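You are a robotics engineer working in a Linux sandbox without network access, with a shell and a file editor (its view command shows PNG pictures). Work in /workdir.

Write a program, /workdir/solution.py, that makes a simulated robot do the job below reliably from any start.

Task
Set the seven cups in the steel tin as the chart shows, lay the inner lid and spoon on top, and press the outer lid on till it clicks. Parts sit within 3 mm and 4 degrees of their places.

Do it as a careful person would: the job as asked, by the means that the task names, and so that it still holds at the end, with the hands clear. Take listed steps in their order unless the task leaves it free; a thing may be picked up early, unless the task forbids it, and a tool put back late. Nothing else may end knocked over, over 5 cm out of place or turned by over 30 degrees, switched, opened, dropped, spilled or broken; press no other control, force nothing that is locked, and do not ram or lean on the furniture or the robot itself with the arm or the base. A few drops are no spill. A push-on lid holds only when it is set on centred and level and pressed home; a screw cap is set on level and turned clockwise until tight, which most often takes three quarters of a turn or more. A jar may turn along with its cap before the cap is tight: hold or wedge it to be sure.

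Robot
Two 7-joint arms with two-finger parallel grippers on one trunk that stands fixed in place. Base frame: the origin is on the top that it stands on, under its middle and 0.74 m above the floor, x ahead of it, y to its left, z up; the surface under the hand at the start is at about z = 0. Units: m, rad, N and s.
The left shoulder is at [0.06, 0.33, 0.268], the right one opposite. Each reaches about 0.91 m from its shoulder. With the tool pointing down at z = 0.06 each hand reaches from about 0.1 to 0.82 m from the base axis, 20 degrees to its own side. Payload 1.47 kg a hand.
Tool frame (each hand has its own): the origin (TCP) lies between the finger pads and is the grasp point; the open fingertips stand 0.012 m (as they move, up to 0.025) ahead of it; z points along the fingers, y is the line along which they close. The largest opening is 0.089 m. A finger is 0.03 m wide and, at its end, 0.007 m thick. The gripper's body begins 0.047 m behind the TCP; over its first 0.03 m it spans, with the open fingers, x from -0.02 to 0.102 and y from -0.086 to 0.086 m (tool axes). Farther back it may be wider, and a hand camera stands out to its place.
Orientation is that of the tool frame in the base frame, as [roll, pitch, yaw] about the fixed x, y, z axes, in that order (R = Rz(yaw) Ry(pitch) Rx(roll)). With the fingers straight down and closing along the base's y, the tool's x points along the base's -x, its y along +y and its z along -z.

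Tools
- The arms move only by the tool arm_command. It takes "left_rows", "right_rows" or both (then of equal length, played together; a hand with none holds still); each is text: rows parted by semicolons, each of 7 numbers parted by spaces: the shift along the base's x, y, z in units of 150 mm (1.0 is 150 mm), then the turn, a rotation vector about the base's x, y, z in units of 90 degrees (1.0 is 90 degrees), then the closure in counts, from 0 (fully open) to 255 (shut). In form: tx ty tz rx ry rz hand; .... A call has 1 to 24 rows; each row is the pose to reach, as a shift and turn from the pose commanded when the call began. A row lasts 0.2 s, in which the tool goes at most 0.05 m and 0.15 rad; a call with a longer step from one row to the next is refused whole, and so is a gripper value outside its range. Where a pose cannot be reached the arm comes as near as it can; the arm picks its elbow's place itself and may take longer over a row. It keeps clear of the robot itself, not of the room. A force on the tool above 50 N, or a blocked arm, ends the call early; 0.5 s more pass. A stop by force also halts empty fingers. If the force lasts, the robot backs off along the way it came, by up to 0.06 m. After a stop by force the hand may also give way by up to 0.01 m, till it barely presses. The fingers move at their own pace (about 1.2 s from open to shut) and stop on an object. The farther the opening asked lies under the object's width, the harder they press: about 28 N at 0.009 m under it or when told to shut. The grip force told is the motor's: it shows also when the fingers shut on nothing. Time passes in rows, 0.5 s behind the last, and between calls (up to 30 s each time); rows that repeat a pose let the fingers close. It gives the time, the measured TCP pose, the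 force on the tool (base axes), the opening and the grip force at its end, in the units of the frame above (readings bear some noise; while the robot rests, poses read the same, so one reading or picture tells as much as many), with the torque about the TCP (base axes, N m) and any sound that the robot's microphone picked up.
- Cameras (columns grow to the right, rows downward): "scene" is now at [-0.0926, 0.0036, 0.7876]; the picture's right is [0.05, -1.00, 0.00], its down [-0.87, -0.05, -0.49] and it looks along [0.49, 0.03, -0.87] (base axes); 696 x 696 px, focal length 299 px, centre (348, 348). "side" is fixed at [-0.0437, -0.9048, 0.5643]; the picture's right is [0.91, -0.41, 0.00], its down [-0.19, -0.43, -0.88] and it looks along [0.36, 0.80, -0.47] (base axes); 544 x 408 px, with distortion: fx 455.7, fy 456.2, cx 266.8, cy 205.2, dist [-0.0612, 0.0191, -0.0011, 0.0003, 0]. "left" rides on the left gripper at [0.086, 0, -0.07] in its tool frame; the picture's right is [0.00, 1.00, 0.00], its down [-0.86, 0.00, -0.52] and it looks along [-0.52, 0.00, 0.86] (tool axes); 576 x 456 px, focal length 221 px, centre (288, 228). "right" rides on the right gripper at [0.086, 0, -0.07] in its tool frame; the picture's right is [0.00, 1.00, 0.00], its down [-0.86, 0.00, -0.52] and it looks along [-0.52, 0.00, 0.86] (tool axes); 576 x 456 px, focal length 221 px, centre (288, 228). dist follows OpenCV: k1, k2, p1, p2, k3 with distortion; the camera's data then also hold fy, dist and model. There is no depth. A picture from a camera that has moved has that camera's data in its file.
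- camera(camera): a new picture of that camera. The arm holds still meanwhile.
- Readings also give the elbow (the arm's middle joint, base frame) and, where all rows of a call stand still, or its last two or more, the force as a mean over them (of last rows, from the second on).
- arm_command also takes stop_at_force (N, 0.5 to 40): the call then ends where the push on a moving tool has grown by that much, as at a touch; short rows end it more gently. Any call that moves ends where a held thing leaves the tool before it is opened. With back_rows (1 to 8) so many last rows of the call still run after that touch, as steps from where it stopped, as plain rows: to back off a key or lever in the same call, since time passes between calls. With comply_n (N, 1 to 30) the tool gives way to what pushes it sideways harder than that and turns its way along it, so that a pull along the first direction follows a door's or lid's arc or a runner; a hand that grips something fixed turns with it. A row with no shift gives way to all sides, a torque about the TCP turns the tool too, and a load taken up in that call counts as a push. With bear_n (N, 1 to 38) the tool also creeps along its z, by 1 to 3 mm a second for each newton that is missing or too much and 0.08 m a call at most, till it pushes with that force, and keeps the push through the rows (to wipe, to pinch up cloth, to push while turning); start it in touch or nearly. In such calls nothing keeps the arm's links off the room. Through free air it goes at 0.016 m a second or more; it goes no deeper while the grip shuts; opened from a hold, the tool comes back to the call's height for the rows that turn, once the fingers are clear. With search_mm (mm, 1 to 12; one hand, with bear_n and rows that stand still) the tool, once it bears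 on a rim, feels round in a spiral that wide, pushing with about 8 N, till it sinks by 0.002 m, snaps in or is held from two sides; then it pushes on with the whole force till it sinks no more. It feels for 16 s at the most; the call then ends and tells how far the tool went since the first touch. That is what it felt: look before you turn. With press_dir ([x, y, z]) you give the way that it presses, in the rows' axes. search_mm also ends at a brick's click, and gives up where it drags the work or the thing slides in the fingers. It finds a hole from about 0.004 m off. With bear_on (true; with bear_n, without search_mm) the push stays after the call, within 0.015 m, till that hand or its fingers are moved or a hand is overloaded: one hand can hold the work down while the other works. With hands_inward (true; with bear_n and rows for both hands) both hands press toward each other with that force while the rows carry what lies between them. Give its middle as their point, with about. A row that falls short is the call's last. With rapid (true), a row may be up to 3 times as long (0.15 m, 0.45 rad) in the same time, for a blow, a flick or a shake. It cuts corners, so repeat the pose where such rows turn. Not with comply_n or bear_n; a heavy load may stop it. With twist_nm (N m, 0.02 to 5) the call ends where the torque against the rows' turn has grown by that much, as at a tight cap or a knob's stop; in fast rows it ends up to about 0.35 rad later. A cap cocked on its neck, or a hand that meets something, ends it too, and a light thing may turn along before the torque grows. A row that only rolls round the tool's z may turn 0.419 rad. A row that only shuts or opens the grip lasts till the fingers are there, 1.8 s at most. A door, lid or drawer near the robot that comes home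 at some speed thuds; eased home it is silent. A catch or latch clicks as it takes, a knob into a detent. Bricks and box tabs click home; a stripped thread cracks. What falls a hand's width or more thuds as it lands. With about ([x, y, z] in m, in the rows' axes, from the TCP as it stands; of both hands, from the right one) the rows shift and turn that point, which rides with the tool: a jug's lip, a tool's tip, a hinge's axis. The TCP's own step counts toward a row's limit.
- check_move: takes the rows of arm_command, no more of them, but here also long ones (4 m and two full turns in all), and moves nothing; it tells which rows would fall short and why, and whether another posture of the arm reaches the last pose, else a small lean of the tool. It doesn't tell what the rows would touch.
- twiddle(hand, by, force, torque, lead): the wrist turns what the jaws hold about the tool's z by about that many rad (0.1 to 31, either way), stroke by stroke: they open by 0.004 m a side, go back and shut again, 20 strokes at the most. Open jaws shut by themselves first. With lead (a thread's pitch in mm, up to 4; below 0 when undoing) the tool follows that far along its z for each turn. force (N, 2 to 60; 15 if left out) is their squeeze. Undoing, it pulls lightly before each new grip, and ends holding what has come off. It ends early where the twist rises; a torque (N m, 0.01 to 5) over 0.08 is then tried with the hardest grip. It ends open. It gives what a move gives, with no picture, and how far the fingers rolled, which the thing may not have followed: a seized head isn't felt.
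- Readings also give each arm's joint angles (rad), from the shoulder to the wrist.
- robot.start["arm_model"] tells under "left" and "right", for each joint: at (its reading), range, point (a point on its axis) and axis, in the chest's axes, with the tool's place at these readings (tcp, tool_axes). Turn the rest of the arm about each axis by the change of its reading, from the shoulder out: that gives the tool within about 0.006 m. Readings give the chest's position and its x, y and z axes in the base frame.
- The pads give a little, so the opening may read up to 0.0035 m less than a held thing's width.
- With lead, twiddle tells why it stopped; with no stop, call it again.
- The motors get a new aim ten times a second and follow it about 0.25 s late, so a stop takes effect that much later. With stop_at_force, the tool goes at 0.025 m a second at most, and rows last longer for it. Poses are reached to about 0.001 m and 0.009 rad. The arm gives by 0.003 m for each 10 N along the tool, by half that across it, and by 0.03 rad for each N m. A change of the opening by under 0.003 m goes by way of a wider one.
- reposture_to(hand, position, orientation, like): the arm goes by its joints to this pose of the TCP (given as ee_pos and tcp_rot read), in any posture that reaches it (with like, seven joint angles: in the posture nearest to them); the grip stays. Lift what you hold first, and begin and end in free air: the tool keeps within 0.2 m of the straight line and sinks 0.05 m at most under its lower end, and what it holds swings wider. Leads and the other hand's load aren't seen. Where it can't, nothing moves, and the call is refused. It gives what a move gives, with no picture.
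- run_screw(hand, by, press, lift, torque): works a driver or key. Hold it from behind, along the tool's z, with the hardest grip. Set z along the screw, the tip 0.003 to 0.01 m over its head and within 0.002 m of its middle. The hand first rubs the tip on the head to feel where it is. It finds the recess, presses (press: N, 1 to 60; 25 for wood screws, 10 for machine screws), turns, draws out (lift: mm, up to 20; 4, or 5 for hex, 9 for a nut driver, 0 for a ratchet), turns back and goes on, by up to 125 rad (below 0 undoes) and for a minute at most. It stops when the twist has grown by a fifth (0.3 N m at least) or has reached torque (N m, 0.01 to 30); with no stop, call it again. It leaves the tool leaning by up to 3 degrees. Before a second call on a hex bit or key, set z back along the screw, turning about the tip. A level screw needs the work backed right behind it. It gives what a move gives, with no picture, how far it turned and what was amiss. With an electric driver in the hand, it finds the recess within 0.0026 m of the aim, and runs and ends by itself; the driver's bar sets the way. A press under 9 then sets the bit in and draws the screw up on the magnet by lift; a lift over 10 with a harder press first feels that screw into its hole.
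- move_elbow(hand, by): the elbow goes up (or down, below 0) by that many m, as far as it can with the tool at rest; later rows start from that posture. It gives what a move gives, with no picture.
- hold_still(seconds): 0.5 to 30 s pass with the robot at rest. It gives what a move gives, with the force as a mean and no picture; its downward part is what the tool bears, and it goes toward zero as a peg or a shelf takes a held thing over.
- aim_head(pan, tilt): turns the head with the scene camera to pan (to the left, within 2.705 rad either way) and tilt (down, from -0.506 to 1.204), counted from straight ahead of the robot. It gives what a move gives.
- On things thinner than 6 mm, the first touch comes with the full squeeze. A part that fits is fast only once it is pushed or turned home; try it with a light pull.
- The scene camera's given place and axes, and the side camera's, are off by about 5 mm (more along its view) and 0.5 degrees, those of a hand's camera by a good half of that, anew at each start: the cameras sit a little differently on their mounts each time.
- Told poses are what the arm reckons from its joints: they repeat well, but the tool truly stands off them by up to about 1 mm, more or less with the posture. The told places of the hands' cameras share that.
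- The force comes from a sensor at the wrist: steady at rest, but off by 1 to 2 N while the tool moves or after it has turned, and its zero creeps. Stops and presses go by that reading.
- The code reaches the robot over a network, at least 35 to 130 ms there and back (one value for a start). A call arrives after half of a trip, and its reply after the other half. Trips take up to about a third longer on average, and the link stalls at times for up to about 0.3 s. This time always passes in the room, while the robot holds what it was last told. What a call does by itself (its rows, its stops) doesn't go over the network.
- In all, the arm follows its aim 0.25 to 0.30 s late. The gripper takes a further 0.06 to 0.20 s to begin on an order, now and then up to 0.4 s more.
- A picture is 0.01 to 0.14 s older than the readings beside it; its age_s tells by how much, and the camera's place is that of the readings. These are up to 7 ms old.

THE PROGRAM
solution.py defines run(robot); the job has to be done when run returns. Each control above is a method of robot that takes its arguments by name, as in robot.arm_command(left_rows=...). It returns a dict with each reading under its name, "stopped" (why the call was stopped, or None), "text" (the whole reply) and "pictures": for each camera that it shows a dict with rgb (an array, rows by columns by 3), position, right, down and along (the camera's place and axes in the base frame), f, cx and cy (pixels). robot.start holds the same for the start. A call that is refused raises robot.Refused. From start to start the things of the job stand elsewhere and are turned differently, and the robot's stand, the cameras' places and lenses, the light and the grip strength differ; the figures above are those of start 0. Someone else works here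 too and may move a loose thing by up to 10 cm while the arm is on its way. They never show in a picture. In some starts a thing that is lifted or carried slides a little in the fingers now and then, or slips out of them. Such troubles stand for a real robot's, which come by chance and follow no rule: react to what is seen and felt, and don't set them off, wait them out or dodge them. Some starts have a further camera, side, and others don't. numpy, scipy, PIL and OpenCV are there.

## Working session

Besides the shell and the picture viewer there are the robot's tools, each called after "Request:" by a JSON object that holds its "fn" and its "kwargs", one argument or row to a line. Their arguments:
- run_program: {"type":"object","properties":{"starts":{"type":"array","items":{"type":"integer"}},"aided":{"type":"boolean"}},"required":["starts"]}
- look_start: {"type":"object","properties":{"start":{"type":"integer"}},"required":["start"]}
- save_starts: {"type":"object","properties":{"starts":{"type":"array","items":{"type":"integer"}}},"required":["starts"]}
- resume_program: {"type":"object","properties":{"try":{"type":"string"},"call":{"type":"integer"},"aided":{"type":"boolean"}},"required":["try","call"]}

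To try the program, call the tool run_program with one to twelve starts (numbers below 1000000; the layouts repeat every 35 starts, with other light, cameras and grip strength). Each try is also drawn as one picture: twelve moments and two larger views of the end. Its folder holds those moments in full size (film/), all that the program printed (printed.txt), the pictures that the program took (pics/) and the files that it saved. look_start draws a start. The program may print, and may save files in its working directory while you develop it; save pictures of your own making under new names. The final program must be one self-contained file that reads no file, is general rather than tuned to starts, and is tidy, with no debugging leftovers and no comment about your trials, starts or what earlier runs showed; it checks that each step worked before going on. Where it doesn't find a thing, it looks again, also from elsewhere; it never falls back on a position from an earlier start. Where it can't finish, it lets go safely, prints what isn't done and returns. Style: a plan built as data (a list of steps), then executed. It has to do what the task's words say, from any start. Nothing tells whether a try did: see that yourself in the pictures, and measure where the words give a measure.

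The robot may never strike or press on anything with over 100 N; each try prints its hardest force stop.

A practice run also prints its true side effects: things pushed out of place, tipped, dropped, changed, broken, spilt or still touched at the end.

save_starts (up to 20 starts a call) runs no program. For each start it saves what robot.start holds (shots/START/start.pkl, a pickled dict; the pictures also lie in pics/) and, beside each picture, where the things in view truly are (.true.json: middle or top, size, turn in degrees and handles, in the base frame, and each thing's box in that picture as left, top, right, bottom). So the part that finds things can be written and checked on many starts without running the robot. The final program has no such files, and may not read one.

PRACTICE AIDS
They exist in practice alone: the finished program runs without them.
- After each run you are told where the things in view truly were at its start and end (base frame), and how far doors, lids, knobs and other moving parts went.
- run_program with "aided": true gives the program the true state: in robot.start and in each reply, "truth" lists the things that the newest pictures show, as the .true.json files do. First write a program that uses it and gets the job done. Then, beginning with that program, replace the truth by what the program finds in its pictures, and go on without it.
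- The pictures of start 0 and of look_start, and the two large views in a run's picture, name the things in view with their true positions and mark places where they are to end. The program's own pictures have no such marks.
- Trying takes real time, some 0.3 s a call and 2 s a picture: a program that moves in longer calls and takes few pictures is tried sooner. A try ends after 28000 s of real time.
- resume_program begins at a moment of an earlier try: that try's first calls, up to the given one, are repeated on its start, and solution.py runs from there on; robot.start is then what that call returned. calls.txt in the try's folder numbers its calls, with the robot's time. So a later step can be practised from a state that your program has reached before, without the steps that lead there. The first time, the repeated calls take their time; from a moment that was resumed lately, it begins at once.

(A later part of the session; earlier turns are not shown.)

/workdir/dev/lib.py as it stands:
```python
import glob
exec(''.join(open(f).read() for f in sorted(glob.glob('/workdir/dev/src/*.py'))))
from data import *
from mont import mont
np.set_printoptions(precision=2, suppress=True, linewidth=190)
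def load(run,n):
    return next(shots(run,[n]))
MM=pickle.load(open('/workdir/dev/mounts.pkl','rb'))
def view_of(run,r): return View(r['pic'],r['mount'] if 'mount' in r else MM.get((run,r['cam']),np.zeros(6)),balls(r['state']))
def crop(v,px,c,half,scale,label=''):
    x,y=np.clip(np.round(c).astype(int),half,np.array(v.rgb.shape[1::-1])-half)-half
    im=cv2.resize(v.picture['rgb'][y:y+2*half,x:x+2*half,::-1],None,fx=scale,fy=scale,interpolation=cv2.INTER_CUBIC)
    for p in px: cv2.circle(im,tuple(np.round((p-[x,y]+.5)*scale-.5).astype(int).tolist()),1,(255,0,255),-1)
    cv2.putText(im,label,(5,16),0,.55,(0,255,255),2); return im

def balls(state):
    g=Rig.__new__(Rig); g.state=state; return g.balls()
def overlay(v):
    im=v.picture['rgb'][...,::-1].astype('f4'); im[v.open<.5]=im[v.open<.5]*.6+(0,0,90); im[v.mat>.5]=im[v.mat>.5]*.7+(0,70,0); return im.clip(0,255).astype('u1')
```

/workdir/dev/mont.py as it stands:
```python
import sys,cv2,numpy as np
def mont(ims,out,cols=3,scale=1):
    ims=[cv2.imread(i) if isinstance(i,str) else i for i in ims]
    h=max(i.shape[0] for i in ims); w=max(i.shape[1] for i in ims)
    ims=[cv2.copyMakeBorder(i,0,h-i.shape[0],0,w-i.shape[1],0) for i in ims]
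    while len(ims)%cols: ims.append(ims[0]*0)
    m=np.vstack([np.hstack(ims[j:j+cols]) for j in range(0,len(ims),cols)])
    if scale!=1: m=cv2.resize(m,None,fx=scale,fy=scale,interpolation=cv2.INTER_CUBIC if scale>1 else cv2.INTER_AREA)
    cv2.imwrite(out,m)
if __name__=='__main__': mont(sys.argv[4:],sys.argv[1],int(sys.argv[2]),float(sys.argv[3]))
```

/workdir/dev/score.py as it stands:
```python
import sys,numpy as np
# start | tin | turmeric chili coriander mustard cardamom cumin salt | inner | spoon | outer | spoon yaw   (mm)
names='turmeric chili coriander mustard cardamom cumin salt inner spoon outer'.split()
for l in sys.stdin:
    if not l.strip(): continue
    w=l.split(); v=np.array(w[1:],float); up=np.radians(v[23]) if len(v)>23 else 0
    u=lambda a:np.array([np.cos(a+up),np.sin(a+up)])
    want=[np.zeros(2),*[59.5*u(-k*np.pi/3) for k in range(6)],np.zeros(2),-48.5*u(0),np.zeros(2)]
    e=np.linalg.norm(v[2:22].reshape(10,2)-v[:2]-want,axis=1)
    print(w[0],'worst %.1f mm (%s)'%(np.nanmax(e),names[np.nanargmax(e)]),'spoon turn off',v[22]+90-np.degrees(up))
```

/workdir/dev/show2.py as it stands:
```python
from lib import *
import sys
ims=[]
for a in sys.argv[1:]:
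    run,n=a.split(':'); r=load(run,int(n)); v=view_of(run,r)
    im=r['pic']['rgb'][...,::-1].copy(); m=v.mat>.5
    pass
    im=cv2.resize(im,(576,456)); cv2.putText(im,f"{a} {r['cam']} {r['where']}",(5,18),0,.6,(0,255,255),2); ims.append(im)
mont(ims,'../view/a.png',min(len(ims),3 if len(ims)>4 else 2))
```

Request:
{"fn": "run_program", "kwargs": {
  "starts": [1048,1049,1050,1051,1052,1053,1054,1055,1056,1057,1058,1069]
}}

```text
start 1048: the program ran to its end; ended at 767 s after 554 calls; force stops 0; side effects: none; picture: runs/056_start1048/film.png
truly, at the start (base frame, m): steel spice tin middle [0.25, 0.005, 0.032], turned -90.0 degrees; turmeric cup middle [0.289, -0.36, 0.018], turned -77.0 degrees; chili cup middle [0.386, -0.481, 0.018], turned -144.0 degrees; coriander cup middle [0.099, 0.058, 0.018], turned -120.0 degrees; mustard seed cup middle [0.06, -0.148, 0.018], turned 63.0 degrees; cardamom cup middle [0.199, -0.327, 0.018], turned -106.0 degrees; cumin cup middle [0.363, -0.175, 0.018], turned 144.0 degrees; salt cup middle [0.249, -0.204, 0.018], turned -106.0 degrees; inner lid middle [0.269, 0.497, 0.01], turned 60.0 degrees; brass spoon middle [0.395, -0.08, 0.007], turned -20.0 degrees; outer lid middle [0.252, 0.239, 0.018], turned -80.0 degrees; leaflet middle [0.55, 0.096, 0.133], turned -91.0 degrees; spice chart middle [0.557, -0.277, 0.133], turned -93.0 degrees
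truly, at the end (base frame, m): steel spice tin middle [0.25, 0.005, 0.032], turned -90.0 degrees; turmeric cup middle [0.251, 0.006, 0.022], turned 54.0 degrees; chili cup middle [0.31, 0.006, 0.022], turned -120.0 degrees; coriander cup middle [0.28, -0.045, 0.022], turned -165.0 degrees; mustard seed cup middle [0.221, -0.047, 0.022], turned 79.0 degrees; cardamom cup middle [0.191, 0.004, 0.022], turned -104.0 degrees; cumin cup middle [0.22, 0.057, 0.022], turned -125.0 degrees; salt cup middle [0.279, 0.057, 0.022], turned 141.0 degrees; inner lid middle [0.251, 0.004, 0.05], turned -37.0 degrees; brass spoon middle [0.201, 0.004, 0.05], turned -90.0 degrees; outer lid middle [0.25, 0.005, 0.071], turned -42.0 degrees; orange panel middle [0.23, -0.929, 0.064], turned -90.0 degrees
lay turmeric: the turmeric does not show where it should

start 1049: the program ran to its end; ended at 833 s after 683 calls; force stops 0; side effects: none; picture: runs/056_start1049/film.png
truly, at the start (base frame, m): steel spice tin middle [0.276, -0.133, 0.032], turned 174.0 degrees; turmeric cup middle [0.291, -0.47, 0.018], turned -149.0 degrees; chili cup middle [0.412, -0.452, 0.018], turned -53.0 degrees; coriander cup middle [0.283, -0.318, 0.018], turned 54.0 degrees; mustard seed cup middle [0.192, -0.614, 0.018], turned -16.0 degrees; cardamom cup middle [0.085, -0.48, 0.018], turned -11.0 degrees; cumin cup middle [0.444, -0.215, 0.018], turned 67.0 degrees; salt cup middle [0.188, -0.398, 0.018], turned 13.0 degrees; inner lid middle [0.337, 0.338, 0.01], turned 129.0 degrees; brass spoon middle [0.419, -0.096, 0.007], turned 90.0 degrees; outer lid middle [0.241, 0.095, 0.018], turned -94.0 degrees; leaflet middle [0.611, -0.026, 0.133], turned -90.0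 degrees; spice chart middle [0.599, -0.404, 0.133], turned -91.0 degrees
truly, at the end (base frame, m): steel spice tin middle [0.277, -0.132, 0.032], turned 174.0 degrees; turmeric cup middle [0.278, -0.133, 0.022], turned -73.0 degrees; chili cup middle [0.336, -0.132, 0.022], turned -26.0 degrees; coriander cup middle [0.307, -0.184, 0.022], turned 39.0 degrees; mustard seed cup middle [0.247, -0.184, 0.022], turned 106.0 degrees; cardamom cup middle [0.217, -0.133, 0.022], turned 81.0 degrees; cumin cup middle [0.248, -0.08, 0.022], turned 157.0 degrees; salt cup middle [0.306, -0.081, 0.022], turned 68.0 degrees; inner lid middle [0.277, -0.131, 0.05], turned 71.0 degrees; brass spoon middle [0.228, -0.133, 0.05], turned -89.0 degrees; outer lid middle [0.277, -0.132, 0.071], turned -117.0 degrees
lay turmeric: stopped in row 5 (right hand): the held thing left the tool; the commanded pose is now the measured one
lay chili: stopped in row 5 (right hand): the held thing left the tool; the commanded pose is now the measured one
lay cardamom: the cardamom does not show where it should
lay coriander: stopped in row 5 (left hand): the held thing left the tool; the commanded pose is now the measured one
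lay inner lid: the inner lid sits askew in the fingers
lay spoon: the spoon has slipped out

start 1050: the program ran to its end; ended at 731 s after 529 calls; force stops 0; side effects: none; picture: runs/056_start1050/film.png
truly, at the start (base frame, m): steel spice tin middle [0.206, -0.064, 0.032], turned -94.0 degrees; turmeric cup middle [0.383, -0.373, 0.018], turned 72.0 degrees; chili cup middle [0.27, -0.463, 0.018], turned 83.0 degrees; coriander cup middle [0.387, -0.115, 0.018], turned -74.0 degrees; mustard seed cup middle [0.395, -0.282, 0.018], turned -111.0 degrees; cardamom cup middle [0.252, -0.282, 0.018], turned -81.0 degrees; cumin cup middle [0.391, -0.485, 0.018], turned 17.0 degrees; salt cup middle [0.126, -0.221, 0.018], turned -51.0 degrees; inner lid middle [0.405, 0.454, 0.01], turned -62.0 degrees; brass spoon middle [0.403, 0.152, 0.007], turned -80.0 degrees; outer lid middle [0.233, 0.213, 0.018], turned -88.0 degrees; leaflet middle [0.609, 0.055, 0.133], turned -90.0 degrees; spice chart middle [0.596, -0.324, 0.133], turned -85.0 degrees
truly, at the end (base frame, m): steel spice tin middle [0.206, -0.063, 0.032], turned -94.0 degrees; turmeric cup middle [0.206, -0.064, 0.022], turned 79.0 degrees; chili cup middle [0.267, -0.064, 0.022], turned 117.0 degrees; coriander cup middle [0.236, -0.115, 0.022], turned 17.0 degrees; mustard seed cup middle [0.177, -0.115, 0.022], turned -57.0 degrees; cardamom cup middle [0.147, -0.063, 0.022], turned -119.0 degrees; cumin cup middle [0.177, -0.012, 0.022], turned 161.0 degrees; salt cup middle [0.236, -0.012, 0.022], turned -159.0 degrees; inner lid middle [0.207, -0.064, 0.05], turned -160.0 degrees; brass spoon middle [0.158, -0.064, 0.05], turned -90.0 degrees; outer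 lid middle [0.206, -0.063, 0.071], turned -43.0 degrees
lay salt: stopped in row 5 (right hand): the held thing left the tool; the commanded pose is now the measured one
lay salt: stopped in row 2 (right hand): the held thing left the tool; the commanded pose is now the measured one

start 1051: the program ran to its end; ended at 692 s after 522 calls; force stops 0; side effects: none; picture: runs/056_start1051/film.png
truly, at the start (base frame, m): steel spice tin middle [0.384, -0.067, 0.032], turned 91.0 degrees; turmeric cup middle [0.266, -0.258, 0.018], turned -106.0 degrees; chili cup middle [0.173, -0.196, 0.018], turned 78.0 degrees; coriander cup middle [0.232, -0.435, 0.018], turned 72.0 degrees; mustard seed cup middle [0.374, -0.248, 0.018], turned -12.0 degrees; cardamom cup middle [0.145, -0.056, 0.018], turned 111.0 degrees; cumin cup middle [0.335, -0.425, 0.018], turned -163.0 degrees; salt cup middle [0.081, -0.193, 0.018], turned 153.0 degrees; inner lid middle [0.346, 0.439, 0.01], turned -173.0 degrees; brass spoon middle [0.444, 0.135, 0.007], turned 164.0 degrees; outer lid middle [0.249, 0.181, 0.018], turned -116.0 degrees; leaflet middle [0.612, 0.063, 0.133], turned -88.0 degrees; orange panel middle [0.28, -0.979, 0.064], turned -90.0 degrees; green panel middle [0.39, -0.979, 0.064], turned -90.0 degrees
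truly, at the end (base frame, m): steel spice tin middle [0.384, -0.067, 0.032], turned 91.0 degrees; turmeric cup middle [0.384, -0.067, 0.022], turned -135.0 degrees; chili cup middle [0.443, -0.067, 0.022], turned -56.0 degrees; coriander cup middle [0.232, -0.435, 0.018], turned 72.0 degrees; mustard seed cup middle [0.359, -0.122, 0.022], turned 19.0 degrees; cardamom cup middle [0.145, -0.056, 0.018], turned 111.0 degrees; cumin cup middle [0.359, -0.012, 0.022], turned -17.0 degrees; salt cup middle [0.324, -0.067, 0.022], turned -49.0 degrees; inner lid middle [0.346, 0.439, 0.01], turned -173.0 degrees; brass spoon middle [0.444, 0.135, 0.007], turned 164.0 degrees; outer lid middle [0.249, 0.181, 0.018], turned -116.0 degrees
lay salt: stopped in row 7 (right hand): the held thing left the tool; the commanded pose is now the measured one
lay salt: the fingers met something beside the salt
lay salt: the fingers met something beside the salt
lay salt: the fingers met something beside the salt
lay salt: the fingers met something beside the salt
lay salt: the fingers met something beside the salt
lay salt: the fingers met something beside the salt
lay salt: the fingers met something beside the salt
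lay salt: the fingers met something beside the salt
lay salt: the fingers met something beside the salt
lay salt: the fingers met something beside the salt
Not done: lay salt, lay cardamom, lay coriander, tidy tin, lay inner lid, lay spoon, close outer lid

start 1052: the program ran to its end; ended at 688 s after 515 calls; force stops 0; side effects: none; picture: runs/056_start1052/film.png
truly, at the start (base frame, m): steel spice tin middle [0.277, -0.16, 0.032], turned -98.0 degrees; turmeric cup middle [0.351, -0.446, 0.018], turned -159.0 degrees; chili cup middle [0.252, -0.335, 0.018], turned -157.0 degrees; coriander cup middle [0.051, -0.437, 0.018], turned -122.0 degrees; mustard seed cup middle [0.226, -0.6, 0.018], turned -107.0 degrees; cardamom cup middle [0.426, -0.335, 0.018], turned -38.0 degrees; cumin cup middle [0.426, -0.201, 0.018], turned 178.0 degrees; salt cup middle [0.427, -0.568, 0.018], turned 164.0 degrees; inner lid middle [0.34, 0.335, 0.01], turned -87.0 degrees; brass spoon middle [0.464, -0.101, 0.007], turned -125.0 degrees; outer lid middle [0.33, 0.083, 0.018], turned -97.0 degrees; leaflet middle [0.614, -0.061, 0.133], turned -90.0 degrees; steelware carton middle [0.63, 0.345, 0.08], turned -88.0 degrees; orange panel middle [0.28, -1.079, 0.064], turned -90.0 degrees
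truly, at the end (base frame, m): steel spice tin middle [0.278, -0.161, 0.032], turned -98.0 degrees; turmeric cup middle [0.278, -0.161, 0.022], turned -99.0 degrees; chili cup middle [0.338, -0.16, 0.022], turned -103.0 degrees; coriander cup middle [0.308, -0.213, 0.022], turned -89.0 degrees; mustard seed cup middle [0.248, -0.213, 0.022], turned 21.0 degrees; cardamom cup middle [0.218, -0.162, 0.022], turned -39.0 degrees; cumin cup middle [0.248, -0.109, 0.022], turned -68.0 degrees; salt cup middle [0.307, -0.109, 0.022], turned -104.0 degrees; inner lid middle [0.278, -0.162, 0.05], turned -154.0 degrees; brass spoon middle [0.229, -0.162, 0.05], turned -90.0 degrees; outer lid middle [0.278, -0.161, 0.071], turned -119.0 degrees
lay salt: the salt does not show where it should

start 1053: the program ran to its end; ended at 731 s after 550 calls; force stops 0; side effects: none; picture: runs/056_start1053/film.png
truly, at the start (base frame, m): steel spice tin middle [0.294, 0.126, 0.032], turned -4.0 degrees; turmeric cup middle [0.363, -0.214, 0.018], turned 67.0 degrees; chili cup middle [0.236, -0.372, 0.018], turned -96.0 degrees; coriander cup middle [0.153, -0.229, 0.018], turned 52.0 degrees; mustard seed cup middle [0.298, -0.086, 0.018], turned -114.0 degrees; cardamom cup middle [0.169, -0.08, 0.018], turned -134.0 degrees; cumin cup middle [0.425, -0.037, 0.018], turned -101.0 degrees; salt cup middle [0.396, -0.342, 0.018], turned 83.0 degrees; inner lid middle [0.273, 0.601, 0.01], turned -22.0 degrees; brass spoon middle [0.441, 0.214, 0.007], turned -61.0 degrees; outer lid middle [0.275, 0.342, 0.018], turned -89.0 degrees; spice chart middle [0.609, -0.175, 0.133], turned -90.0 degrees; leaflet middle [0.605, 0.219, 0.133], turned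 -87.0 degrees; steelware carton middle [0.63, 0.595, 0.08], turned -88.0 degrees
truly, at the end (base frame, m): steel spice tin middle [0.294, 0.126, 0.032], turned -4.0 degrees; turmeric cup middle [0.294, 0.125, 0.022], turned 105.0 degrees; chili cup middle [0.353, 0.125, 0.022], turned -80.0 degrees; coriander cup middle [0.324, 0.074, 0.022], turned 128.0 degrees; mustard seed cup middle [0.264, 0.074, 0.022], turned -114.0 degrees; cardamom cup middle [0.235, 0.126, 0.022], turned 157.0 degrees; cumin cup middle [0.265, 0.178, 0.022], turned -117.0 degrees; salt cup middle [0.324, 0.176, 0.022], turned 141.0 degrees; inner lid middle [0.295, 0.125, 0.05], turned -112.0 degrees; brass spoon middle [0.246, 0.125, 0.05], turned -90.0 degrees; outer lid middle [0.294, 0.126, 0.071], turned -127.0 degrees
lay mustard: the mustard does not show where it should
close outer lid: the outer lid needs another grip where it stands

start 1054: the program ran to its end; ended at 651 s after 518 calls; force stops 0; side effects: none; picture: runs/056_start1054/film.png
truly, at the start (base frame, m): steel spice tin middle [0.279, 0.05, 0.032], turned -82.0 degrees; turmeric cup middle [0.123, -0.138, 0.018], turned -90.0 degrees; chili cup middle [0.362, -0.403, 0.018], turned 174.0 degrees; coriander cup middle [0.402, -0.141, 0.018], turned -52.0 degrees; mustard seed cup middle [0.192, -0.261, 0.018], turned -86.0 degrees; cardamom cup middle [0.227, -0.117, 0.018], turned -100.0 degrees; cumin cup middle [0.449, 0.099, 0.018], turned -66.0 degrees; salt cup middle [0.269, -0.309, 0.018], turned 175.0 degrees; inner lid middle [0.359, 0.555, 0.01], turned 55.0 degrees; brass spoon middle [0.394, 0.279, 0.007], turned -38.0 degrees; outer lid middle [0.233, 0.298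, 0.018], turned -91.0 degrees; spice chart middle [0.609, -0.225, 0.133], turned -90.0 degrees; leaflet middle [0.611, 0.144, 0.133], turned -89.0 degrees
truly, at the end (base frame, m): steel spice tin middle [0.28, 0.05, 0.032], turned -82.0 degrees; turmeric cup middle [0.279, 0.049, 0.022], turned -90.0 degrees; chili cup middle [0.339, 0.05, 0.022], turned -170.0 degrees; coriander cup middle [0.31, -0.002, 0.022], turned -60.0 degrees; mustard seed cup middle [0.25, -0.003, 0.022], turned -47.0 degrees; cardamom cup middle [0.22, 0.05, 0.022], turned -30.0 degrees; cumin cup middle [0.25, 0.102, 0.022], turned -96.0 degrees; salt cup middle [0.31, 0.102, 0.022], turned 68.0 degrees; inner lid middle [0.281, 0.05, 0.05], turned -35.0 degrees; brass spoon middle [0.232, 0.05, 0.05], turned -89.0 degrees; outer lid middle [0.28, 0.05, 0.071], turned -166.0 degrees
lay salt: the salt does not show where it should

start 1055: the program ran to its end; ended at 638 s after 509 calls; force stops 0; side effects: none; picture: runs/056_start1055/film.png
truly, at the start (base frame, m): steel spice tin middle [0.204, -0.028, 0.032], turned -172.0 degrees; turmeric cup middle [0.341, -0.435, 0.018], turned -144.0 degrees; chili cup middle [0.41, -0.335, 0.018], turned 36.0 degrees; coriander cup middle [0.313, -0.244, 0.018], turned 11.0 degrees; mustard seed cup middle [0.218, -0.311, 0.018], turned 62.0 degrees; cardamom cup middle [0.372, -0.062, 0.018], turned -91.0 degrees; cumin cup middle [0.411, -0.231, 0.018], turned -152.0 degrees; salt cup middle [0.138, -0.183, 0.018], turned -103.0 degrees; inner lid middle [0.237, 0.491, 0.01], turned -8.0 degrees; brass spoon middle [0.395, 0.05, 0.007], turned 37.0 degrees; outer lid middle [0.306, 0.234, 0.018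], turned -64.0 degrees; leaflet middle [0.617, 0.162, 0.133], turned -90.0 degrees; spice chart middle [0.616, -0.237, 0.133], turned -90.0 degrees
truly, at the end (base frame, m): steel spice tin middle [0.205, -0.028, 0.032], turned -172.0 degrees; turmeric cup middle [0.205, -0.028, 0.022], turned -53.0 degrees; chili cup middle [0.264, -0.028, 0.022], turned 59.0 degrees; coriander cup middle [0.235, -0.079, 0.022], turned 114.0 degrees; mustard seed cup middle [0.175, -0.08, 0.022], turned 69.0 degrees; cardamom cup middle [0.145, -0.028, 0.022], turned -129.0 degrees; cumin cup middle [0.175, 0.024, 0.022], turned -47.0 degrees; salt cup middle [0.235, 0.024, 0.022], turned -128.0 degrees; inner lid middle [0.205, -0.028, 0.05], turned -120.0 degrees; brass spoon middle [0.156, -0.028, 0.05], turned -90.0 degrees; outer lid middle [0.205, -0.028, 0.071], turned -108.0 degrees
lay coriander: the fingers did not close on the coriander

start 1056: the program ran to its end; ended at 695 s after 528 calls; force stops 0; side effects: none; picture: runs/056_start1056/film.png
truly, at the start (base frame, m): steel spice tin middle [0.282, -0.249, 0.032], turned -95.0 degrees; turmeric cup middle [0.315, -0.406, 0.018], turned 22.0 degrees; chili cup middle [0.434, -0.683, 0.018], turned 100.0 degrees; coriander cup middle [0.169, -0.411, 0.018], turned 173.0 degrees; mustard seed cup middle [0.326, -0.505, 0.018], turned 76.0 degrees; cardamom cup middle [0.136, -0.526, 0.018], turned 61.0 degrees; cumin cup middle [0.445, -0.428, 0.018], turned -18.0 degrees; salt cup middle [0.223, -0.602, 0.018], turned -89.0 degrees; inner lid middle [0.327, 0.243, 0.01], turned -29.0 degrees; brass spoon middle [0.432, -0.165, 0.007], turned -116.0 degrees; outer lid middle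 [0.219, -0.016, 0.018], turned -86.0 degrees; leaflet middle [0.617, -0.135, 0.133], turned -90.0 degrees; steelware carton middle [0.63, 0.245, 0.08], turned -88.0 degrees
truly, at the end (base frame, m): steel spice tin middle [0.283, -0.249, 0.032], turned -95.0 degrees; turmeric cup middle [0.283, -0.249, 0.022], turned 103.0 degrees; chili cup middle [0.344, -0.248, 0.022], turned 151.0 degrees; coriander cup middle [0.313, -0.301, 0.022], turned 149.0 degrees; mustard seed cup middle [0.253, -0.302, 0.022], turned 145.0 degrees; cardamom cup middle [0.223, -0.249, 0.022], turned -117.0 degrees; cumin cup middle [0.253, -0.198, 0.022], turned 64.0 degrees; salt cup middle [0.313, -0.198, 0.022], turned 33.0 degrees; inner lid middle [0.284, -0.249, 0.05], turned -74.0 degrees; brass spoon middle [0.235, -0.25, 0.05], turned -89.0 degrees; outer lid middle [0.283, -0.249, 0.071], turned -124.0 degrees
lay mustard: stopped in row 11 (right hand): the held thing left the tool; the commanded pose is now the measured one

start 1057: the program ran to its end; ended at 643 s after 478 calls; force stops 0; side effects: none; picture: runs/056_start1057/film.png
truly, at the start (base frame, m): steel spice tin middle [0.259, -0.028, 0.032], turned -92.0 degrees; turmeric cup middle [0.352, -0.314, 0.018], turned 119.0 degrees; chili cup middle [0.405, -0.468, 0.018], turned 10.0 degrees; coriander cup middle [0.127, -0.19, 0.018], turned 60.0 degrees; mustard seed cup middle [0.303, -0.485, 0.018], turned 4.0 degrees; cardamom cup middle [0.186, -0.395, 0.018], turned 168.0 degrees; cumin cup middle [0.387, -0.22, 0.018], turned 49.0 degrees; salt cup middle [0.311, -0.402, 0.018], turned -86.0 degrees; inner lid middle [0.362, 0.437, 0.01], turned 87.0 degrees;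 brass spoon middle [0.432, 0.061, 0.007], turned 30.0 degrees; outer lid middle [0.25, 0.22, 0.018], turned -82.0 degrees; spice chart middle [0.614, -0.315, 0.133], turned -90.0 degrees; leaflet middle [0.596, 0.066, 0.133], turned -92.0 degrees
truly, at the end (base frame, m): steel spice tin middle [0.259, -0.027, 0.032], turned -92.0 degrees; turmeric cup middle [0.259, -0.028, 0.022], turned 172.0 degrees; chili cup middle [0.319, -0.027, 0.022], turned 33.0 degrees; coriander cup middle [0.289, -0.079, 0.022], turned 59.0 degrees; mustard seed cup middle [0.23, -0.079, 0.022], turned 123.0 degrees; cardamom cup middle [0.199, -0.028, 0.022], turned 160.0 degrees; cumin cup middle [0.23, 0.025, 0.022], turned 154.0 degrees; salt cup middle [0.29, 0.024, 0.022], turned -11.0 degrees; inner lid middle [0.259, -0.028, 0.05], turned 4.0 degrees; brass spoon middle [0.21, -0.028, 0.05], turned -90.0 degrees; outer lid middle [0.259, -0.027, 0.071], turned -44.0 degrees

start 1058: the program ran to its end; ended at 718 s after 565 calls; force stops 0; side effects: none; picture: runs/056_start1058/film.png
truly, at the start (base frame, m): steel spice tin middle [0.278, -0.133, 0.032], turned -87.0 degrees; turmeric cup middle [0.303, -0.517, 0.018], turned 80.0 degrees; chili cup middle [0.18, -0.423, 0.018], turned -162.0 degrees; coriander cup middle [0.49, -0.31, 0.018], turned -162.0 degrees; mustard seed cup middle [0.427, -0.489, 0.018], turned -97.0 degrees; cardamom cup middle [0.077, -0.213, 0.018], turned -58.0 degrees; cumin cup middle [0.358, -0.401, 0.018], turned -145.0 degrees; salt cup middle [0.27, -0.305, 0.018], turned -45.0 degrees; inner lid middle [0.364, 0.318, 0.01], turned 89.0 degrees; brass spoon middle [0.413, -0.107, 0.007], turned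 -75.0 degrees; outer lid middle [0.27, 0.1, 0.018], turned 5.0 degrees; leaflet middle [0.581, -0.019, 0.133], turned -86.0 degrees; spice chart middle [0.586, -0.513, 0.133], turned -87.0 degrees
truly, at the end (base frame, m): steel spice tin middle [0.279, -0.135, 0.032], turned -87.0 degrees; turmeric cup middle [0.278, -0.135, 0.022], turned 162.0 degrees; chili cup middle [0.338, -0.135, 0.022], turned -169.0 degrees; coriander cup middle [0.308, -0.187, 0.022], turned -123.0 degrees; mustard seed cup middle [0.249, -0.187, 0.022], turned 8.0 degrees; cumin cup middle [0.249, -0.083, 0.022], turned -10.0 degrees; salt cup middle [0.309, -0.084, 0.022], turned 35.0 degrees; inner lid middle [0.278, -0.135, 0.05], turned 21.0 degrees; brass spoon middle [0.231, -0.134, 0.05], turned -90.0 degrees; outer lid middle [0.279, -0.135, 0.071], turned -17.0 degrees
lay inner lid: the inner lid sits askew in the fingers

start 1069: the program ran to its end; ended at 1036 s after 906 calls; force stops 0; side effects: none; picture: runs/056_start1069/film.png
truly, at the start (base frame, m): steel spice tin middle [0.333, 0.121, 0.032], turned -136.0 degrees; turmeric cup middle [0.154, -0.114, 0.018], turned -40.0 degrees; chili cup middle [0.02, 0.183, 0.018], turned 44.0 degrees; coriander cup middle [0.286, -0.054, 0.018], turned -137.0 degrees; mustard seed cup middle [0.149, 0.031, 0.018], turned 117.0 degrees; cardamom cup middle [-0.029, -0.226, 0.018], turned 157.0 degrees; cumin cup middle [0.104, -0.21, 0.018], turned -62.0 degrees; salt cup middle [0.017, -0.117, 0.018], turned -6.0 degrees; inner lid middle [0.75, 0.403, 0.01], turned 46.0 degrees; brass spoon middle [0.563, 0.149, 0.007], turned 57.0 degrees; outer lid middle [0.472, 0.341, 0.018],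 turned -102.0 degrees; leaflet middle [0.611, -0.034, 0.133], turned -133.0 degrees; spice chart middle [0.309, -0.346, 0.133], turned -134.0 degrees
truly, at the end (base frame, m): steel spice tin middle [0.333, 0.121, 0.032], turned -136.0 degrees; turmeric cup middle [0.332, 0.121, 0.022], turned -100.0 degrees; chili cup middle [0.376, 0.079, 0.022], turned 125.0 degrees; coriander cup middle [0.317, 0.062, 0.022], turned -114.0 degrees; mustard seed cup middle [0.274, 0.105, 0.022], turned 58.0 degrees; cardamom cup middle [0.29, 0.162, 0.022], turned 144.0 degrees; cumin cup middle [0.348, 0.178, 0.022], turned -42.0 degrees; salt cup middle [0.389, 0.135, 0.022], turned 150.0 degrees; inner lid middle [0.334, 0.12, 0.05], turned 2.0 degrees; brass spoon middle [0.426, 0.095, 0.01], turned -123.0 degrees; outer lid middle [0.472, 0.341, 0.018], turned -102.0 degrees; spice chart middle [0.309, -0.346, 0.133], turned -134.0 degrees
lay salt: the salt does not show where it should
lay spoon: stopped in row 11 (left hand): the held thing left the tool; the commanded pose is now the measured one
lay spoon: the spoon does not show where it should
lay spoon: the spoon does not show where it should
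lay spoon: the spoon does not show where it should
lay spoon: the spoon does not show where it should
lay spoon: the spoon does not show where it should
lay spoon: the spoon does not show where it should
lay spoon: the spoon does not show where it should
lay spoon: the spoon does not show where it should
lay spoon: the spoon does not show where it should
lay spoon: the spoon does not show where it should
lay spoon: the spoon does not show where it should
Not done: lay spoon, close outer lid
```

```bash
cd /workdir/dev; python3 score.py <<'E'
1048 250 5 251 6 310 6 280 -45 221 -47 191 4 220 57 279 57 251 4 201 4 250 5 -90
1049 277 -132 278 -133 336 -132 307 -184 247 -184 217 -133 248 -80 306 -81 277 -131 228 -133 277 -132 -89
1050 206 -63 206 -64 267 -64 236 -115 177 -115 147 -63 177 -12 236 -12 207 -64 158 -64 206 -63 -90
1052 278 -161 278 -161 338 -160 308 -213 248 -213 218 -162 248 -109 307 -109 278 -162 229 -162 278 -161 -90
1053 294 126 294 125 353 125 324 74 264 74 235 126 265 178 324 176 295 125 246 125 294 126 -90
1054 280 50 279 49 339 50 310 -2 250 -3 220 50 250 102 310 102 281 50 232 50 280 50 -89
1055 205 -28 205 -28 264 -28 235 -79 175 -80 145 -28 175 24 235 24 205 -28 156 -28 205 -28 -90
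1056 283 -249 283 -249 344 -248 313 -301 253 -302 223 -249 253 -198 313 -198 284 -249 235 -250 283 -249 -89
1057 259 -27 259 -28 319 -27 289 -79 230 -79 199 -28 230 25 290 24 259 -28 210 -28 259 -27 -90
1058 279 -135 278 -135 338 -135 308 -187 249 -187 nan nan 249 -83 309 -84 278 -135 231 -134 279 -135 -90
E
cat pics.py un.py; ls ../runs/056_start1069/pics | wc -l; ls ../runs/056_start1069/pics | tail -75 | head -20 | tr '\n' ' '; ls *spoon* x*.py
```

```text
1048 worst 1.5 mm (coriander) spoon turn off 0.0
1049 worst 1.4 mm (turmeric) spoon turn off 1.0
1050 worst 1.8 mm (chili) spoon turn off 0.0
1052 worst 1.1 mm (chili) spoon turn off 0.0
1053 worst 1.5 mm (salt) spoon turn off 0.0
1054 worst 1.5 mm (mustard) spoon turn off 1.0
1055 worst 0.6 mm (coriander) spoon turn off 0.0
1056 worst 1.8 mm (chili) spoon turn off 1.0
1057 worst 1.4 mm (salt) spoon turn off 0.0
1058 worst 1.1 mm (spoon) spoon turn off 0.0
import sys,cv2,glob
from mont import mont
run=sys.argv[1]; ims=[]
for n in sys.argv[2:]:
    f=[x for x in glob.glob(f'/workdir/runs/{run}/pics/{int(n):03d}_*.png')][0]
    im=cv2.resize(cv2.imread(f),(576,456)); cv2.putText(im,f.split('/')[-1],(5,18),0,.6,(0,255,255),2); ims.append(im)
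mont(ims,'../view/a.png',min(len(ims),3 if len(ims)>4 else 2))
from lib import *
import json
def upics(run): return sorted(f for f in glob.glob(f'/workdir/runs/{run}/pics/*.png') if 'side' not in f)
def uview(f,mounts={},opening=WIDE_OPEN):
    p=json.load(open(f[:-3]+'json')); p['rgb']=cv2.imread(f)[...,::-1].copy(); cam=f[:-4].split('_')[-1]
    p['position']=np.array(p['position'])
    b=(np.array([[0,0,-9.]]),np.array([.001]))
    if cam in BASES:
        r,d,a=(np.array(p[k]) for k in('right','down','along'))
        x=-0.857*d-0.515*a; z=-0.515*d+0.857*a; pos=p['position']-0.086*x+0.07*z
        b=hand_at(np.r_[pos,np.arctan2(r[0],-r[1]),np.arcsin(-x[2])],opening)
    v=View(p,mounts.get(cam,np.zeros(6)),b); v.cam=cam; v.n=int(f.split('/')[-1].split('_')[0]); return v
def uget(run,n,mounts={},opening=WIDE_OPEN): return uview(glob.glob(f'/workdir/runs/{run}/pics/{n:03d}_*.png')[0],mounts,opening)
def ustate(run,tin):
    V=[uview(f) for f in upics(run)[:16]]
    up,st=find_stands([v for v in V[:7]]+[V[15]])
    M={}
    for hand in BASES:
        views=[v for v in V[7:] if v.cam==hand][:4]; middle=np.array(tin); t=SHAPES['tin']
        for reach,stretch in((.016,.005),(.004,.002)):
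            rims=[find_rim(v,'tin',lifted(middle,t.rim),t.edge,reach,stretch) for v in views]
            M[hand],middle,mis=fit_mount(views,rims)
    return up,st,M
362
781_scene.png 785_left.json 785_left.png 787_scene.json 787_scene.png 791_left.json 791_left.png 793_scene.json 793_scene.png 802_right.json 802_right.png 804_scene.json 804_scene.png 813_left.json 813_left.png 815_scene.json 815_scene.png 819_left.json 819_left.png 821_scene.json x10.py
x10a.py
x3.py
x4.py
x5.py
x6.py
x7.py
x8.py
x9.py
x_lid.py
x_lid2.py
xlib.py
xlib2.pyls: cannot access '*spoon*': No such file or directory
```

View /workdir/runs/056_start1069/film.png

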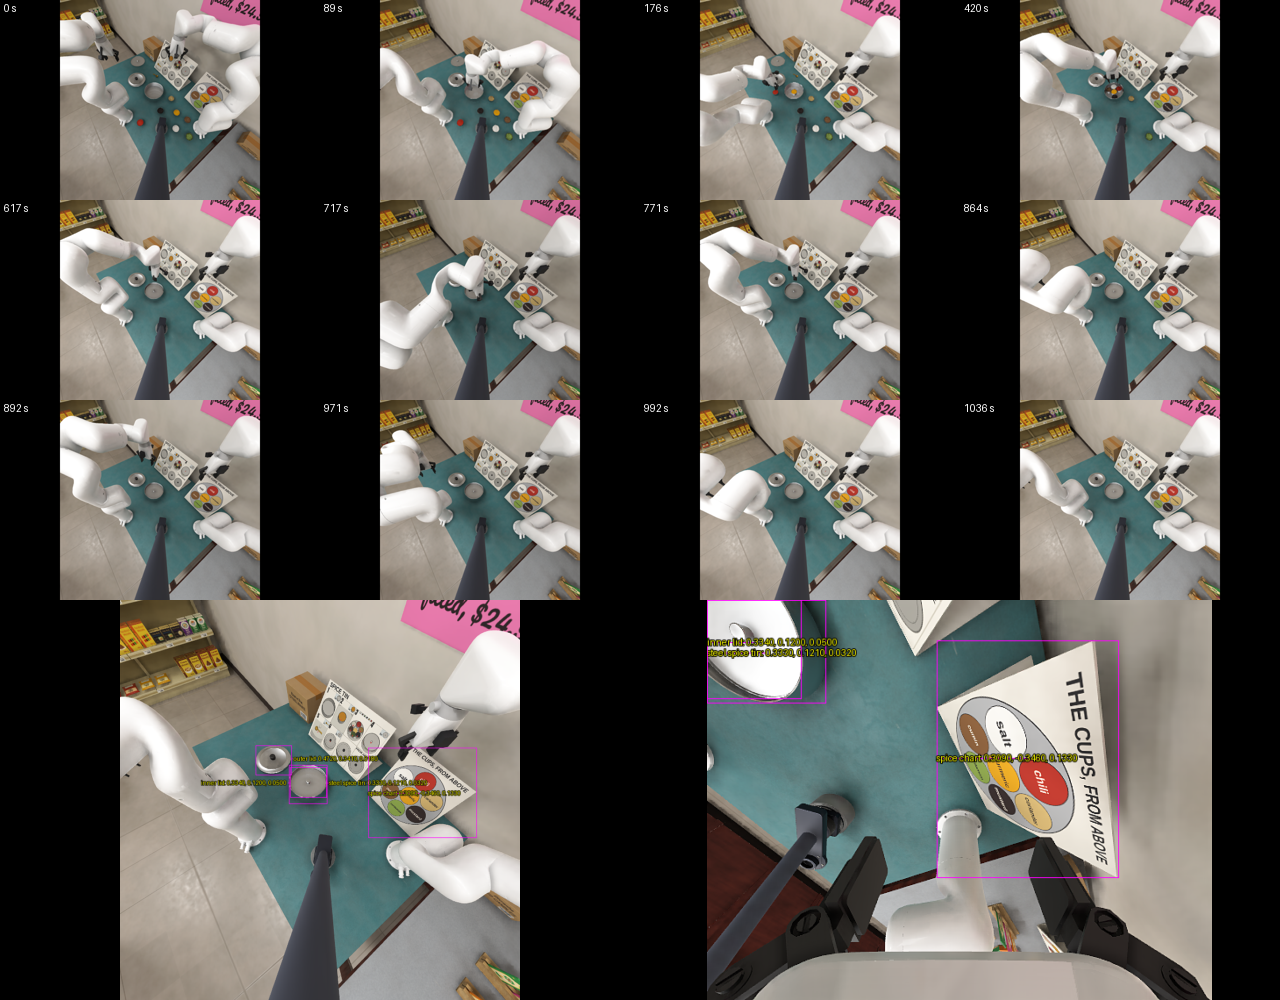

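```bash
cd /workdir/dev; awk '$2>600 && $2<720' ../runs/056_start1069/calls.txt | grep camera | awk '{printf "%s(%s) ",$1,$2}'; echo; ls ../runs/056_start1069/pics | grep png | awk -F_ '$1>500 && $1<620' | tr '\n' ' '
```

```text
492(605.5) 494(607.2) 500(613.1) 502(615.0) 504(616.9) 510(620.4) 513(623.0) 515(624.9) 521(628.5) 524(630.9) 526(632.8) 539(649.7) 541(651.5) 543(653.2) 547(657.4) 551(661.6) 561(675.7) 565(679.9) 575(692.3) 577(694.0) 586(702.9) 588(704.8) 592(708.7) 594(710.6) 598(714.7) 600(716.7) 
504_left.png 508_left.png 516_left.png 522_left.png 526_left.png 530_left.png 538_left.png 540_scene.png 546_left.png 548_left.png 550_scene.png 556_left.png 559_left.png 561_scene.png 567_left.png 570_left.png 572_scene.png 585_right.png 587_right.png 589_scene.png 593_right.png 597_right.png 607_left.png 611_left.png 
```

```bash
cd /workdir/dev; ./py pics.py 056_start1069 546 548 556 567
```

```text
(no output)
```

View /workdir/view/a.png

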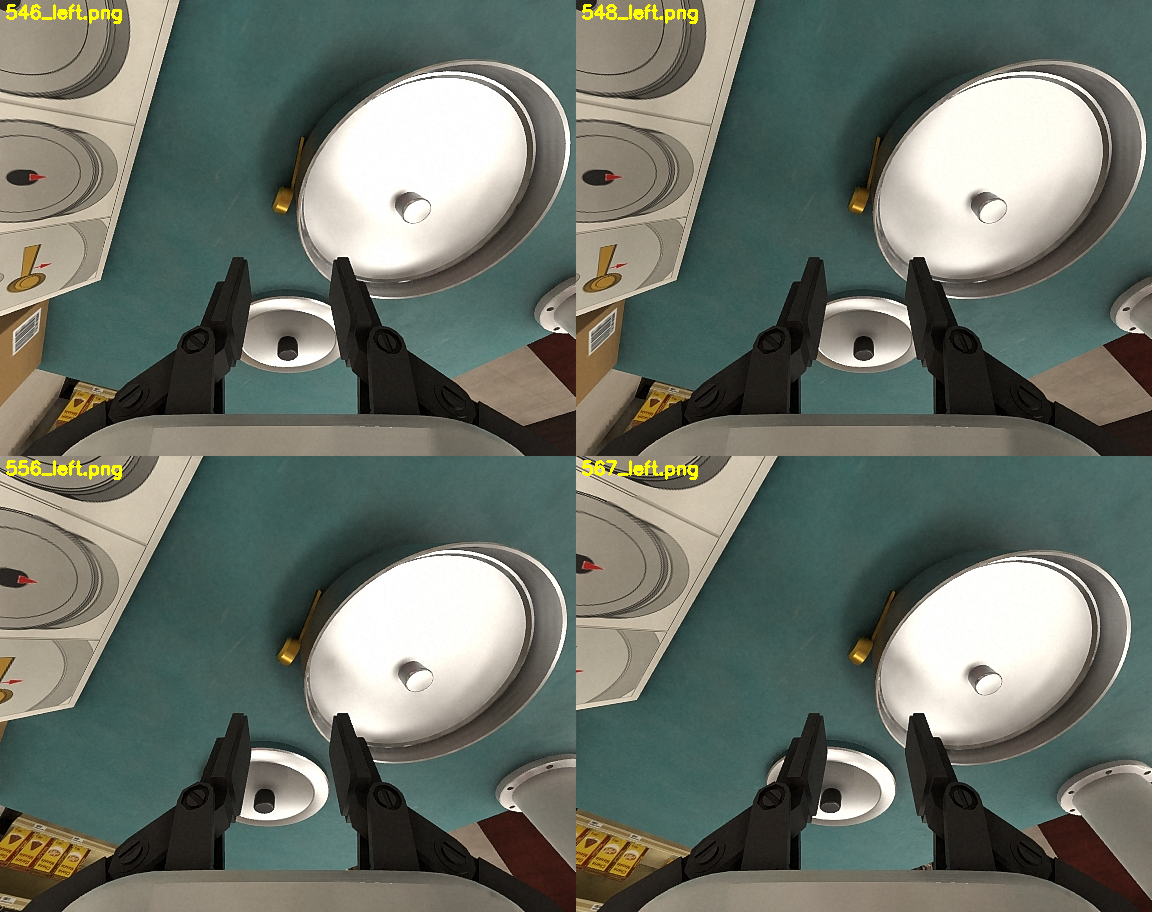

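```bash
cd /workdir/dev; cat src/2_geom.py; ./py show2.py 055_start273:86 055_start273:88 055_start274:26 055_start274:27
```

```text
# ---------------------------------------------------------------- arm geometry

BASES = {"left": np.array([0.06, 0.33]), "right": np.array([0.06, -0.33])}
OTHER = {"left": "right", "right": "left"}
SHOULDER_Z, UPPER_ARM, FOREARM, WRIST_OFFSET, HAND = 0.268, 0.2977, 0.3512, 0.076, 0.247
CAMERA_OUT = 0.086      # from the hand's axis to its camera
WIDE_OPEN = 0.0888
HOVER_Z = 0.14          # of an empty hand on its way
HIGH_Z = 0.23           # of a hand that must clear a lid standing askew
CARRY_Z = 0.079         # of a held part's foot on its way


def wrap(angle):
    return (angle + np.pi) % (2 * np.pi) - np.pi


def unit(angle):
    return np.stack([np.cos(angle), np.sin(angle)], -1)


def lifted(xy, z):
    return np.insert(xy, 2, z, axis=-1)


def tool_axes(poses):
    yaw, lean = poses[..., 3], poses[..., 4]
    c, s, cl, sl = np.cos(yaw), np.sin(yaw), np.cos(lean), np.sin(lean)
    rows = [[c * cl, s, -c * sl], [s * cl, -c, -s * sl], [-sl, 0 * c, -cl]]
    return np.stack([np.stack(row, -1) for row in rows], -2)


def at_height(poses, z):
    result = poses.copy()
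    result[..., 2] = z
    return result


def to_polar(hand, poses):
    """(reach, bearing, z, roll, lean) about the arm's own base."""
    x, y = np.moveaxis(poses[..., :2] - BASES[hand], -1, 0)
    bearing = np.arctan2(y, x)
    roll = wrap(poses[..., 3] - bearing)
    return np.stack([np.hypot(x, y), bearing, poses[..., 2], roll, poses[..., 4]], -1)


def from_polar(hand, polar):
    reach, bearing, z, roll, lean = np.moveaxis(np.asarray(polar, float), -1, 0)
    x, y = np.moveaxis(BASES[hand] + reach[..., None] * unit(bearing), -1, 0)
    return np.stack([x, y, z, bearing + roll, lean], -1)


def line(start, goal, pace):
    """Poses on the straight way to the goal, pace apart at most."""
    change = np.r_[goal[:3] - start[:3], wrap(goal[3:] - start[3:])]
    rows = max(np.linalg.norm(change[:3]) / pace, np.linalg.norm(change[3:]) / 0.1)
    return start + change * np.linspace(0, 1, int(rows) + 2)[1:, None]


def sweep(hand, stations):
    """Poses on the way round the arm's base through these polar stations."""
    legs = []
    for a, b in zip(stations, stations[1:]):
        d = b - a
        rows = max(np.linalg.norm([d[0], d[1] * max(a[0], b[0]), d[2]]) / 0.035,
                   np.hypot(d[1] + d[3], d[4]) / 0.125)
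        legs.append(a + d * np.linspace(0, 1, int(rows) + 2)[1:, None])
    return from_polar(hand, np.vstack(legs))


def wrist_place(hand, poses):
    """Reach, bearing and height of the wrist from the shoulder."""
    wrist = poses[..., :3] - HAND * tool_axes(poses)[..., 2] - np.r_[BASES[hand], SHOULDER_Z]
    x, y, z = np.moveaxis(wrist, -1, 0)
    return np.hypot(x, y), np.arctan2(y, x), z


def in_reach(hand, poses):
    reach, _, z = wrist_place(hand, poses)
    return (reach > 0.222) & (np.hypot(reach - WRIST_OFFSET, z) < 0.637)


def arm_angles(hand, poses):
    """Bearing, upper arm's lean and elbow's bend, with the elbow straight up."""
    reach, bearing, z = wrist_place(hand, poses)
    span = np.clip(np.hypot(reach - WRIST_OFFSET, z), 0.06, 0.648)
    at_shoulder = np.arccos((UPPER_ARM**2 + span**2 - FOREARM**2) / (2 * UPPER_ARM * span))
    bend = np.arccos((span**2 - UPPER_ARM**2 - FOREARM**2) / (2 * UPPER_ARM * FOREARM))
    return bearing, np.arctan2(reach - WRIST_OFFSET, z) - at_shoulder, bend


def easy_posture(hand, pose):
    """Joint angles without any twist in the arm, for an upright hand."""
    bearing, lean, bend = arm_angles(hand, pose)
    shoulder, elbow = lean - 0.177, bend + 0.4
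    sign = -1 if hand == "left" else 1
    return np.array([sign * bearing, shoulder, 0, elbow, 0, np.pi - shoulder - elbow,
                     sign * wrap(bearing - pose[3])])


def hand_balls(opening):
    """Balls (x, y, z, radius) in the tool frame that cover the hand and the wrist."""
    half = opening / 2
    balls = [(0.092, 0, -0.08, 0.024), (0.06, 0, -0.105, 0.012), (-0.045, 0, -0.1, 0.028),
             (0, 0, -0.17, 0.045), (0, 0, -0.24, 0.055)]
    for side in (-1, 1):
        balls += [(x, side * (half + 0.0035), z, 0.005)
                  for x, z in product((-0.011, 0, 0.011), (0.017, 0.003))]
        balls += [(0, side * (half + out), z, radius) for out, z, radius in (
            (0.008, 0.002, 0.007), (0.008, -0.02, 0.013), (0.022, -0.036, 0.012), (0.035, -0.055, 0.013))]
        balls += [(0, side * 0.028, -0.075, 0.032), (0, side * 0.02, -0.12, 0.04)]
    return np.array(balls)


def hand_at(poses, opening):
    """Middles and radii of those balls for a hand at these poses."""
    balls = hand_balls(opening)
    return poses[..., None, :3] + balls[:, :3] @ np.swapaxes(tool_axes(poses), -1, -2), balls[:, 3]


def grip_poses(part, foot, hold, yaws, lean):
    """Poses that hold an upright part; a leaning hand turns about the ends of its pads."""
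    poses = np.array([(*foot, yaw, lean) for yaw in yaws])
    poses[:, 2] += hold - 0.018 + (0 if part in SPICES else 0.014 * abs(np.sin(lean)))
    poses[:, :3] -= 0.018 * tool_axes(poses)[..., 2]
    return poses


def room_for(part):
    return SPOON_LENGTH if part == "spoon" else SHAPES[part].radius


class Table:
    """What is known to stand on the table, and how near a hand comes to it."""

    def __init__(self):
        self.feet = {}          # part -> middle of its foot (the spoon's: of its bowl)
        self.doubts = {}        # part -> how far off that may be
        self.spoon_yaw = 0.0    # from the bowl to the handle
        self.stands = []
        self.used = list(BASES.values())    # all places at which something has stood
        self.shunned = [((0, 0), 0.18), *((base, 0.24) for base in BASES.values())]     # circles to stand nothing in

    def put(self, part, foot, doubt, yaw=None):
        self.feet[part], self.doubts[part] = foot, doubt
        self.used.append(foot[:2])
        if part == "spoon" and yaw is not None:
            self.spoon_yaw = yaw

    def taken(self, part, foot):
        """Whether another part is known to stand on the table where this one would."""
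        return any(np.linalg.norm((foot - there)[:2]) < 0.6 * (SHAPES[part].radius + SHAPES[other].radius)
                   for other, there in self.feet.items() if other != part and there[2] < 0.002)

    def drums(self, but):
        """(x, y, inner radius, outer radius, top) of everything that is round."""
        drums = [(0, 0, -1, 0.058, 0.13), (-0.09, 0, -1, 0.06, 0.9)]
        for base in BASES.values():
            drums += [(*base, -1, 0.064, 0.02), (*base, -1, 0.052, 0.33), (*base - (0.075, 0), -1, 0.03, 0.05)]
        for part, (x, y, z) in self.feet.items():
            shape = SHAPES[part]
            if part in but:
                continue
            drums.append((x, y, shape.radius - 0.002 if part == "tin" else -1, shape.radius, z + shape.rim))
            if part == "spoon":
                drums += [(*((x, y) + along * unit(self.spoon_yaw)), -1, 0.009, z + shape.top)
                          for along in (0.02, 0.035, 0.05)]
            elif shape.top > shape.rim:
                drums.append((x, y, -1, shape.width / 2, z + shape.top))
        return drums

    def distance(self, points, but=()):
        xy, z = points[..., :2], points[..., 2]
        least = np.full(z.shape, np.inf)
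        for x, y, inner, outer, top in self.drums(but):
            radius = np.hypot(xy[..., 0] - x, xy[..., 1] - y)
            least = np.minimum(least, np.maximum(np.maximum(radius - outer, inner - radius), z - top))
        for stand in self.stands:
            behind = (xy - stand.foot) @ unit(stand.back)
            beside = np.abs((xy - stand.foot) @ unit(stand.back + np.pi / 2)) - stand.length / 2
            before = z * np.sin(stand.lean) - behind * np.cos(stand.lean)
            least = np.minimum(least, np.maximum(np.maximum(before, beside), z - stand.height))
        return least

    def clearance(self, hand, poses, opening, but=(), load=None):
        """For each pose, the least gap round the hand, the elbow and a load."""
        points, radii = hand_at(poses, opening)
        gap = (self.distance(points, but) - radii).min(-1)
        bearing, lean, _ = arm_angles(hand, poses)
        elbow = np.concatenate([BASES[hand] + UPPER_ARM * np.sin(lean)[..., None] * unit(bearing),
                                SHOULDER_Z + UPPER_ARM * np.cos(lean)[..., None]], -1)
        gap = np.minimum(gap, self.distance(elbow, but) - 0.075)
        if load:
            ring = lifted(room_for(load.part) * unit(np.arange(16) * np.pi / 8), -load.hold)
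            gap = np.minimum(gap, self.distance(poses[..., None, :3] + ring, but).min(-1))
        return gap

    def clear_paths(self, hand, start, goal, opening, load=None):
        """Paths that keep off everything, the shortest first."""
        def gaps(poses):
            return self.clearance(hand, poses, opening, [load.part] if load else [], load)

        def detour(via):
            (reach, _), bearing, lift = via
            place = BASES[hand] + reach * unit(bearing)
            return np.linalg.norm(place - start[:2]) + np.linalg.norm(place - goal[:2]) + 3 * lift

        a, b = to_polar(hand, start), to_polar(hand, goal)
        reaches = ((0.25, 0), (0.33, 0), (0.42, 0), a[[0, 4]], b[[0, 4]])
        ways = [[a, b]]
        for (reach, lean), bearing, lift in sorted(product(reaches, np.arange(-1.5, 1.6, 0.3), (0, 0.08)), key=detour):
            z = max(a[2], b[2]) + lift
            turning = [np.array([reach, bearing, z, end[3], lean]) for end in (a, b)]
            ways.append([a, at_height(a, z), *turning, at_height(b, z), b] if lift else [a, *turning, b])
        needed = min(0.009, gaps(np.array([start, goal])).min() - 0.003)
        for path in (sweep(hand, way) for way in ways):
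            if in_reach(hand, path[2:]).all() and gaps(path).min() > needed:
                yield path

    def free_spots(self, part, near):
        """Places between the things on the table with room for the part, the nearest first."""
        if "tin" not in self.feet:      # it could be anywhere
            return []
        grid = np.array(list(product(np.arange(0, 0.7, 0.025), np.arange(-0.7, 0.7, 0.025), [-0.05])))
        grid = grid[Delaunay(self.used).find_simplex(grid[:, :2]) >= 0]
        for middle, least in [*self.shunned, (self.feet["tin"][:2], 0.1)]:
            grid = grid[np.linalg.norm(grid[:, :2] - middle, axis=1) > least]
        spots = grid[self.distance(grid, [part]) > room_for(part) + 0.025] * [1, 1, 0]
        return sorted(spots, key=lambda spot: np.linalg.norm(spot[:2] - near[:2]))
```

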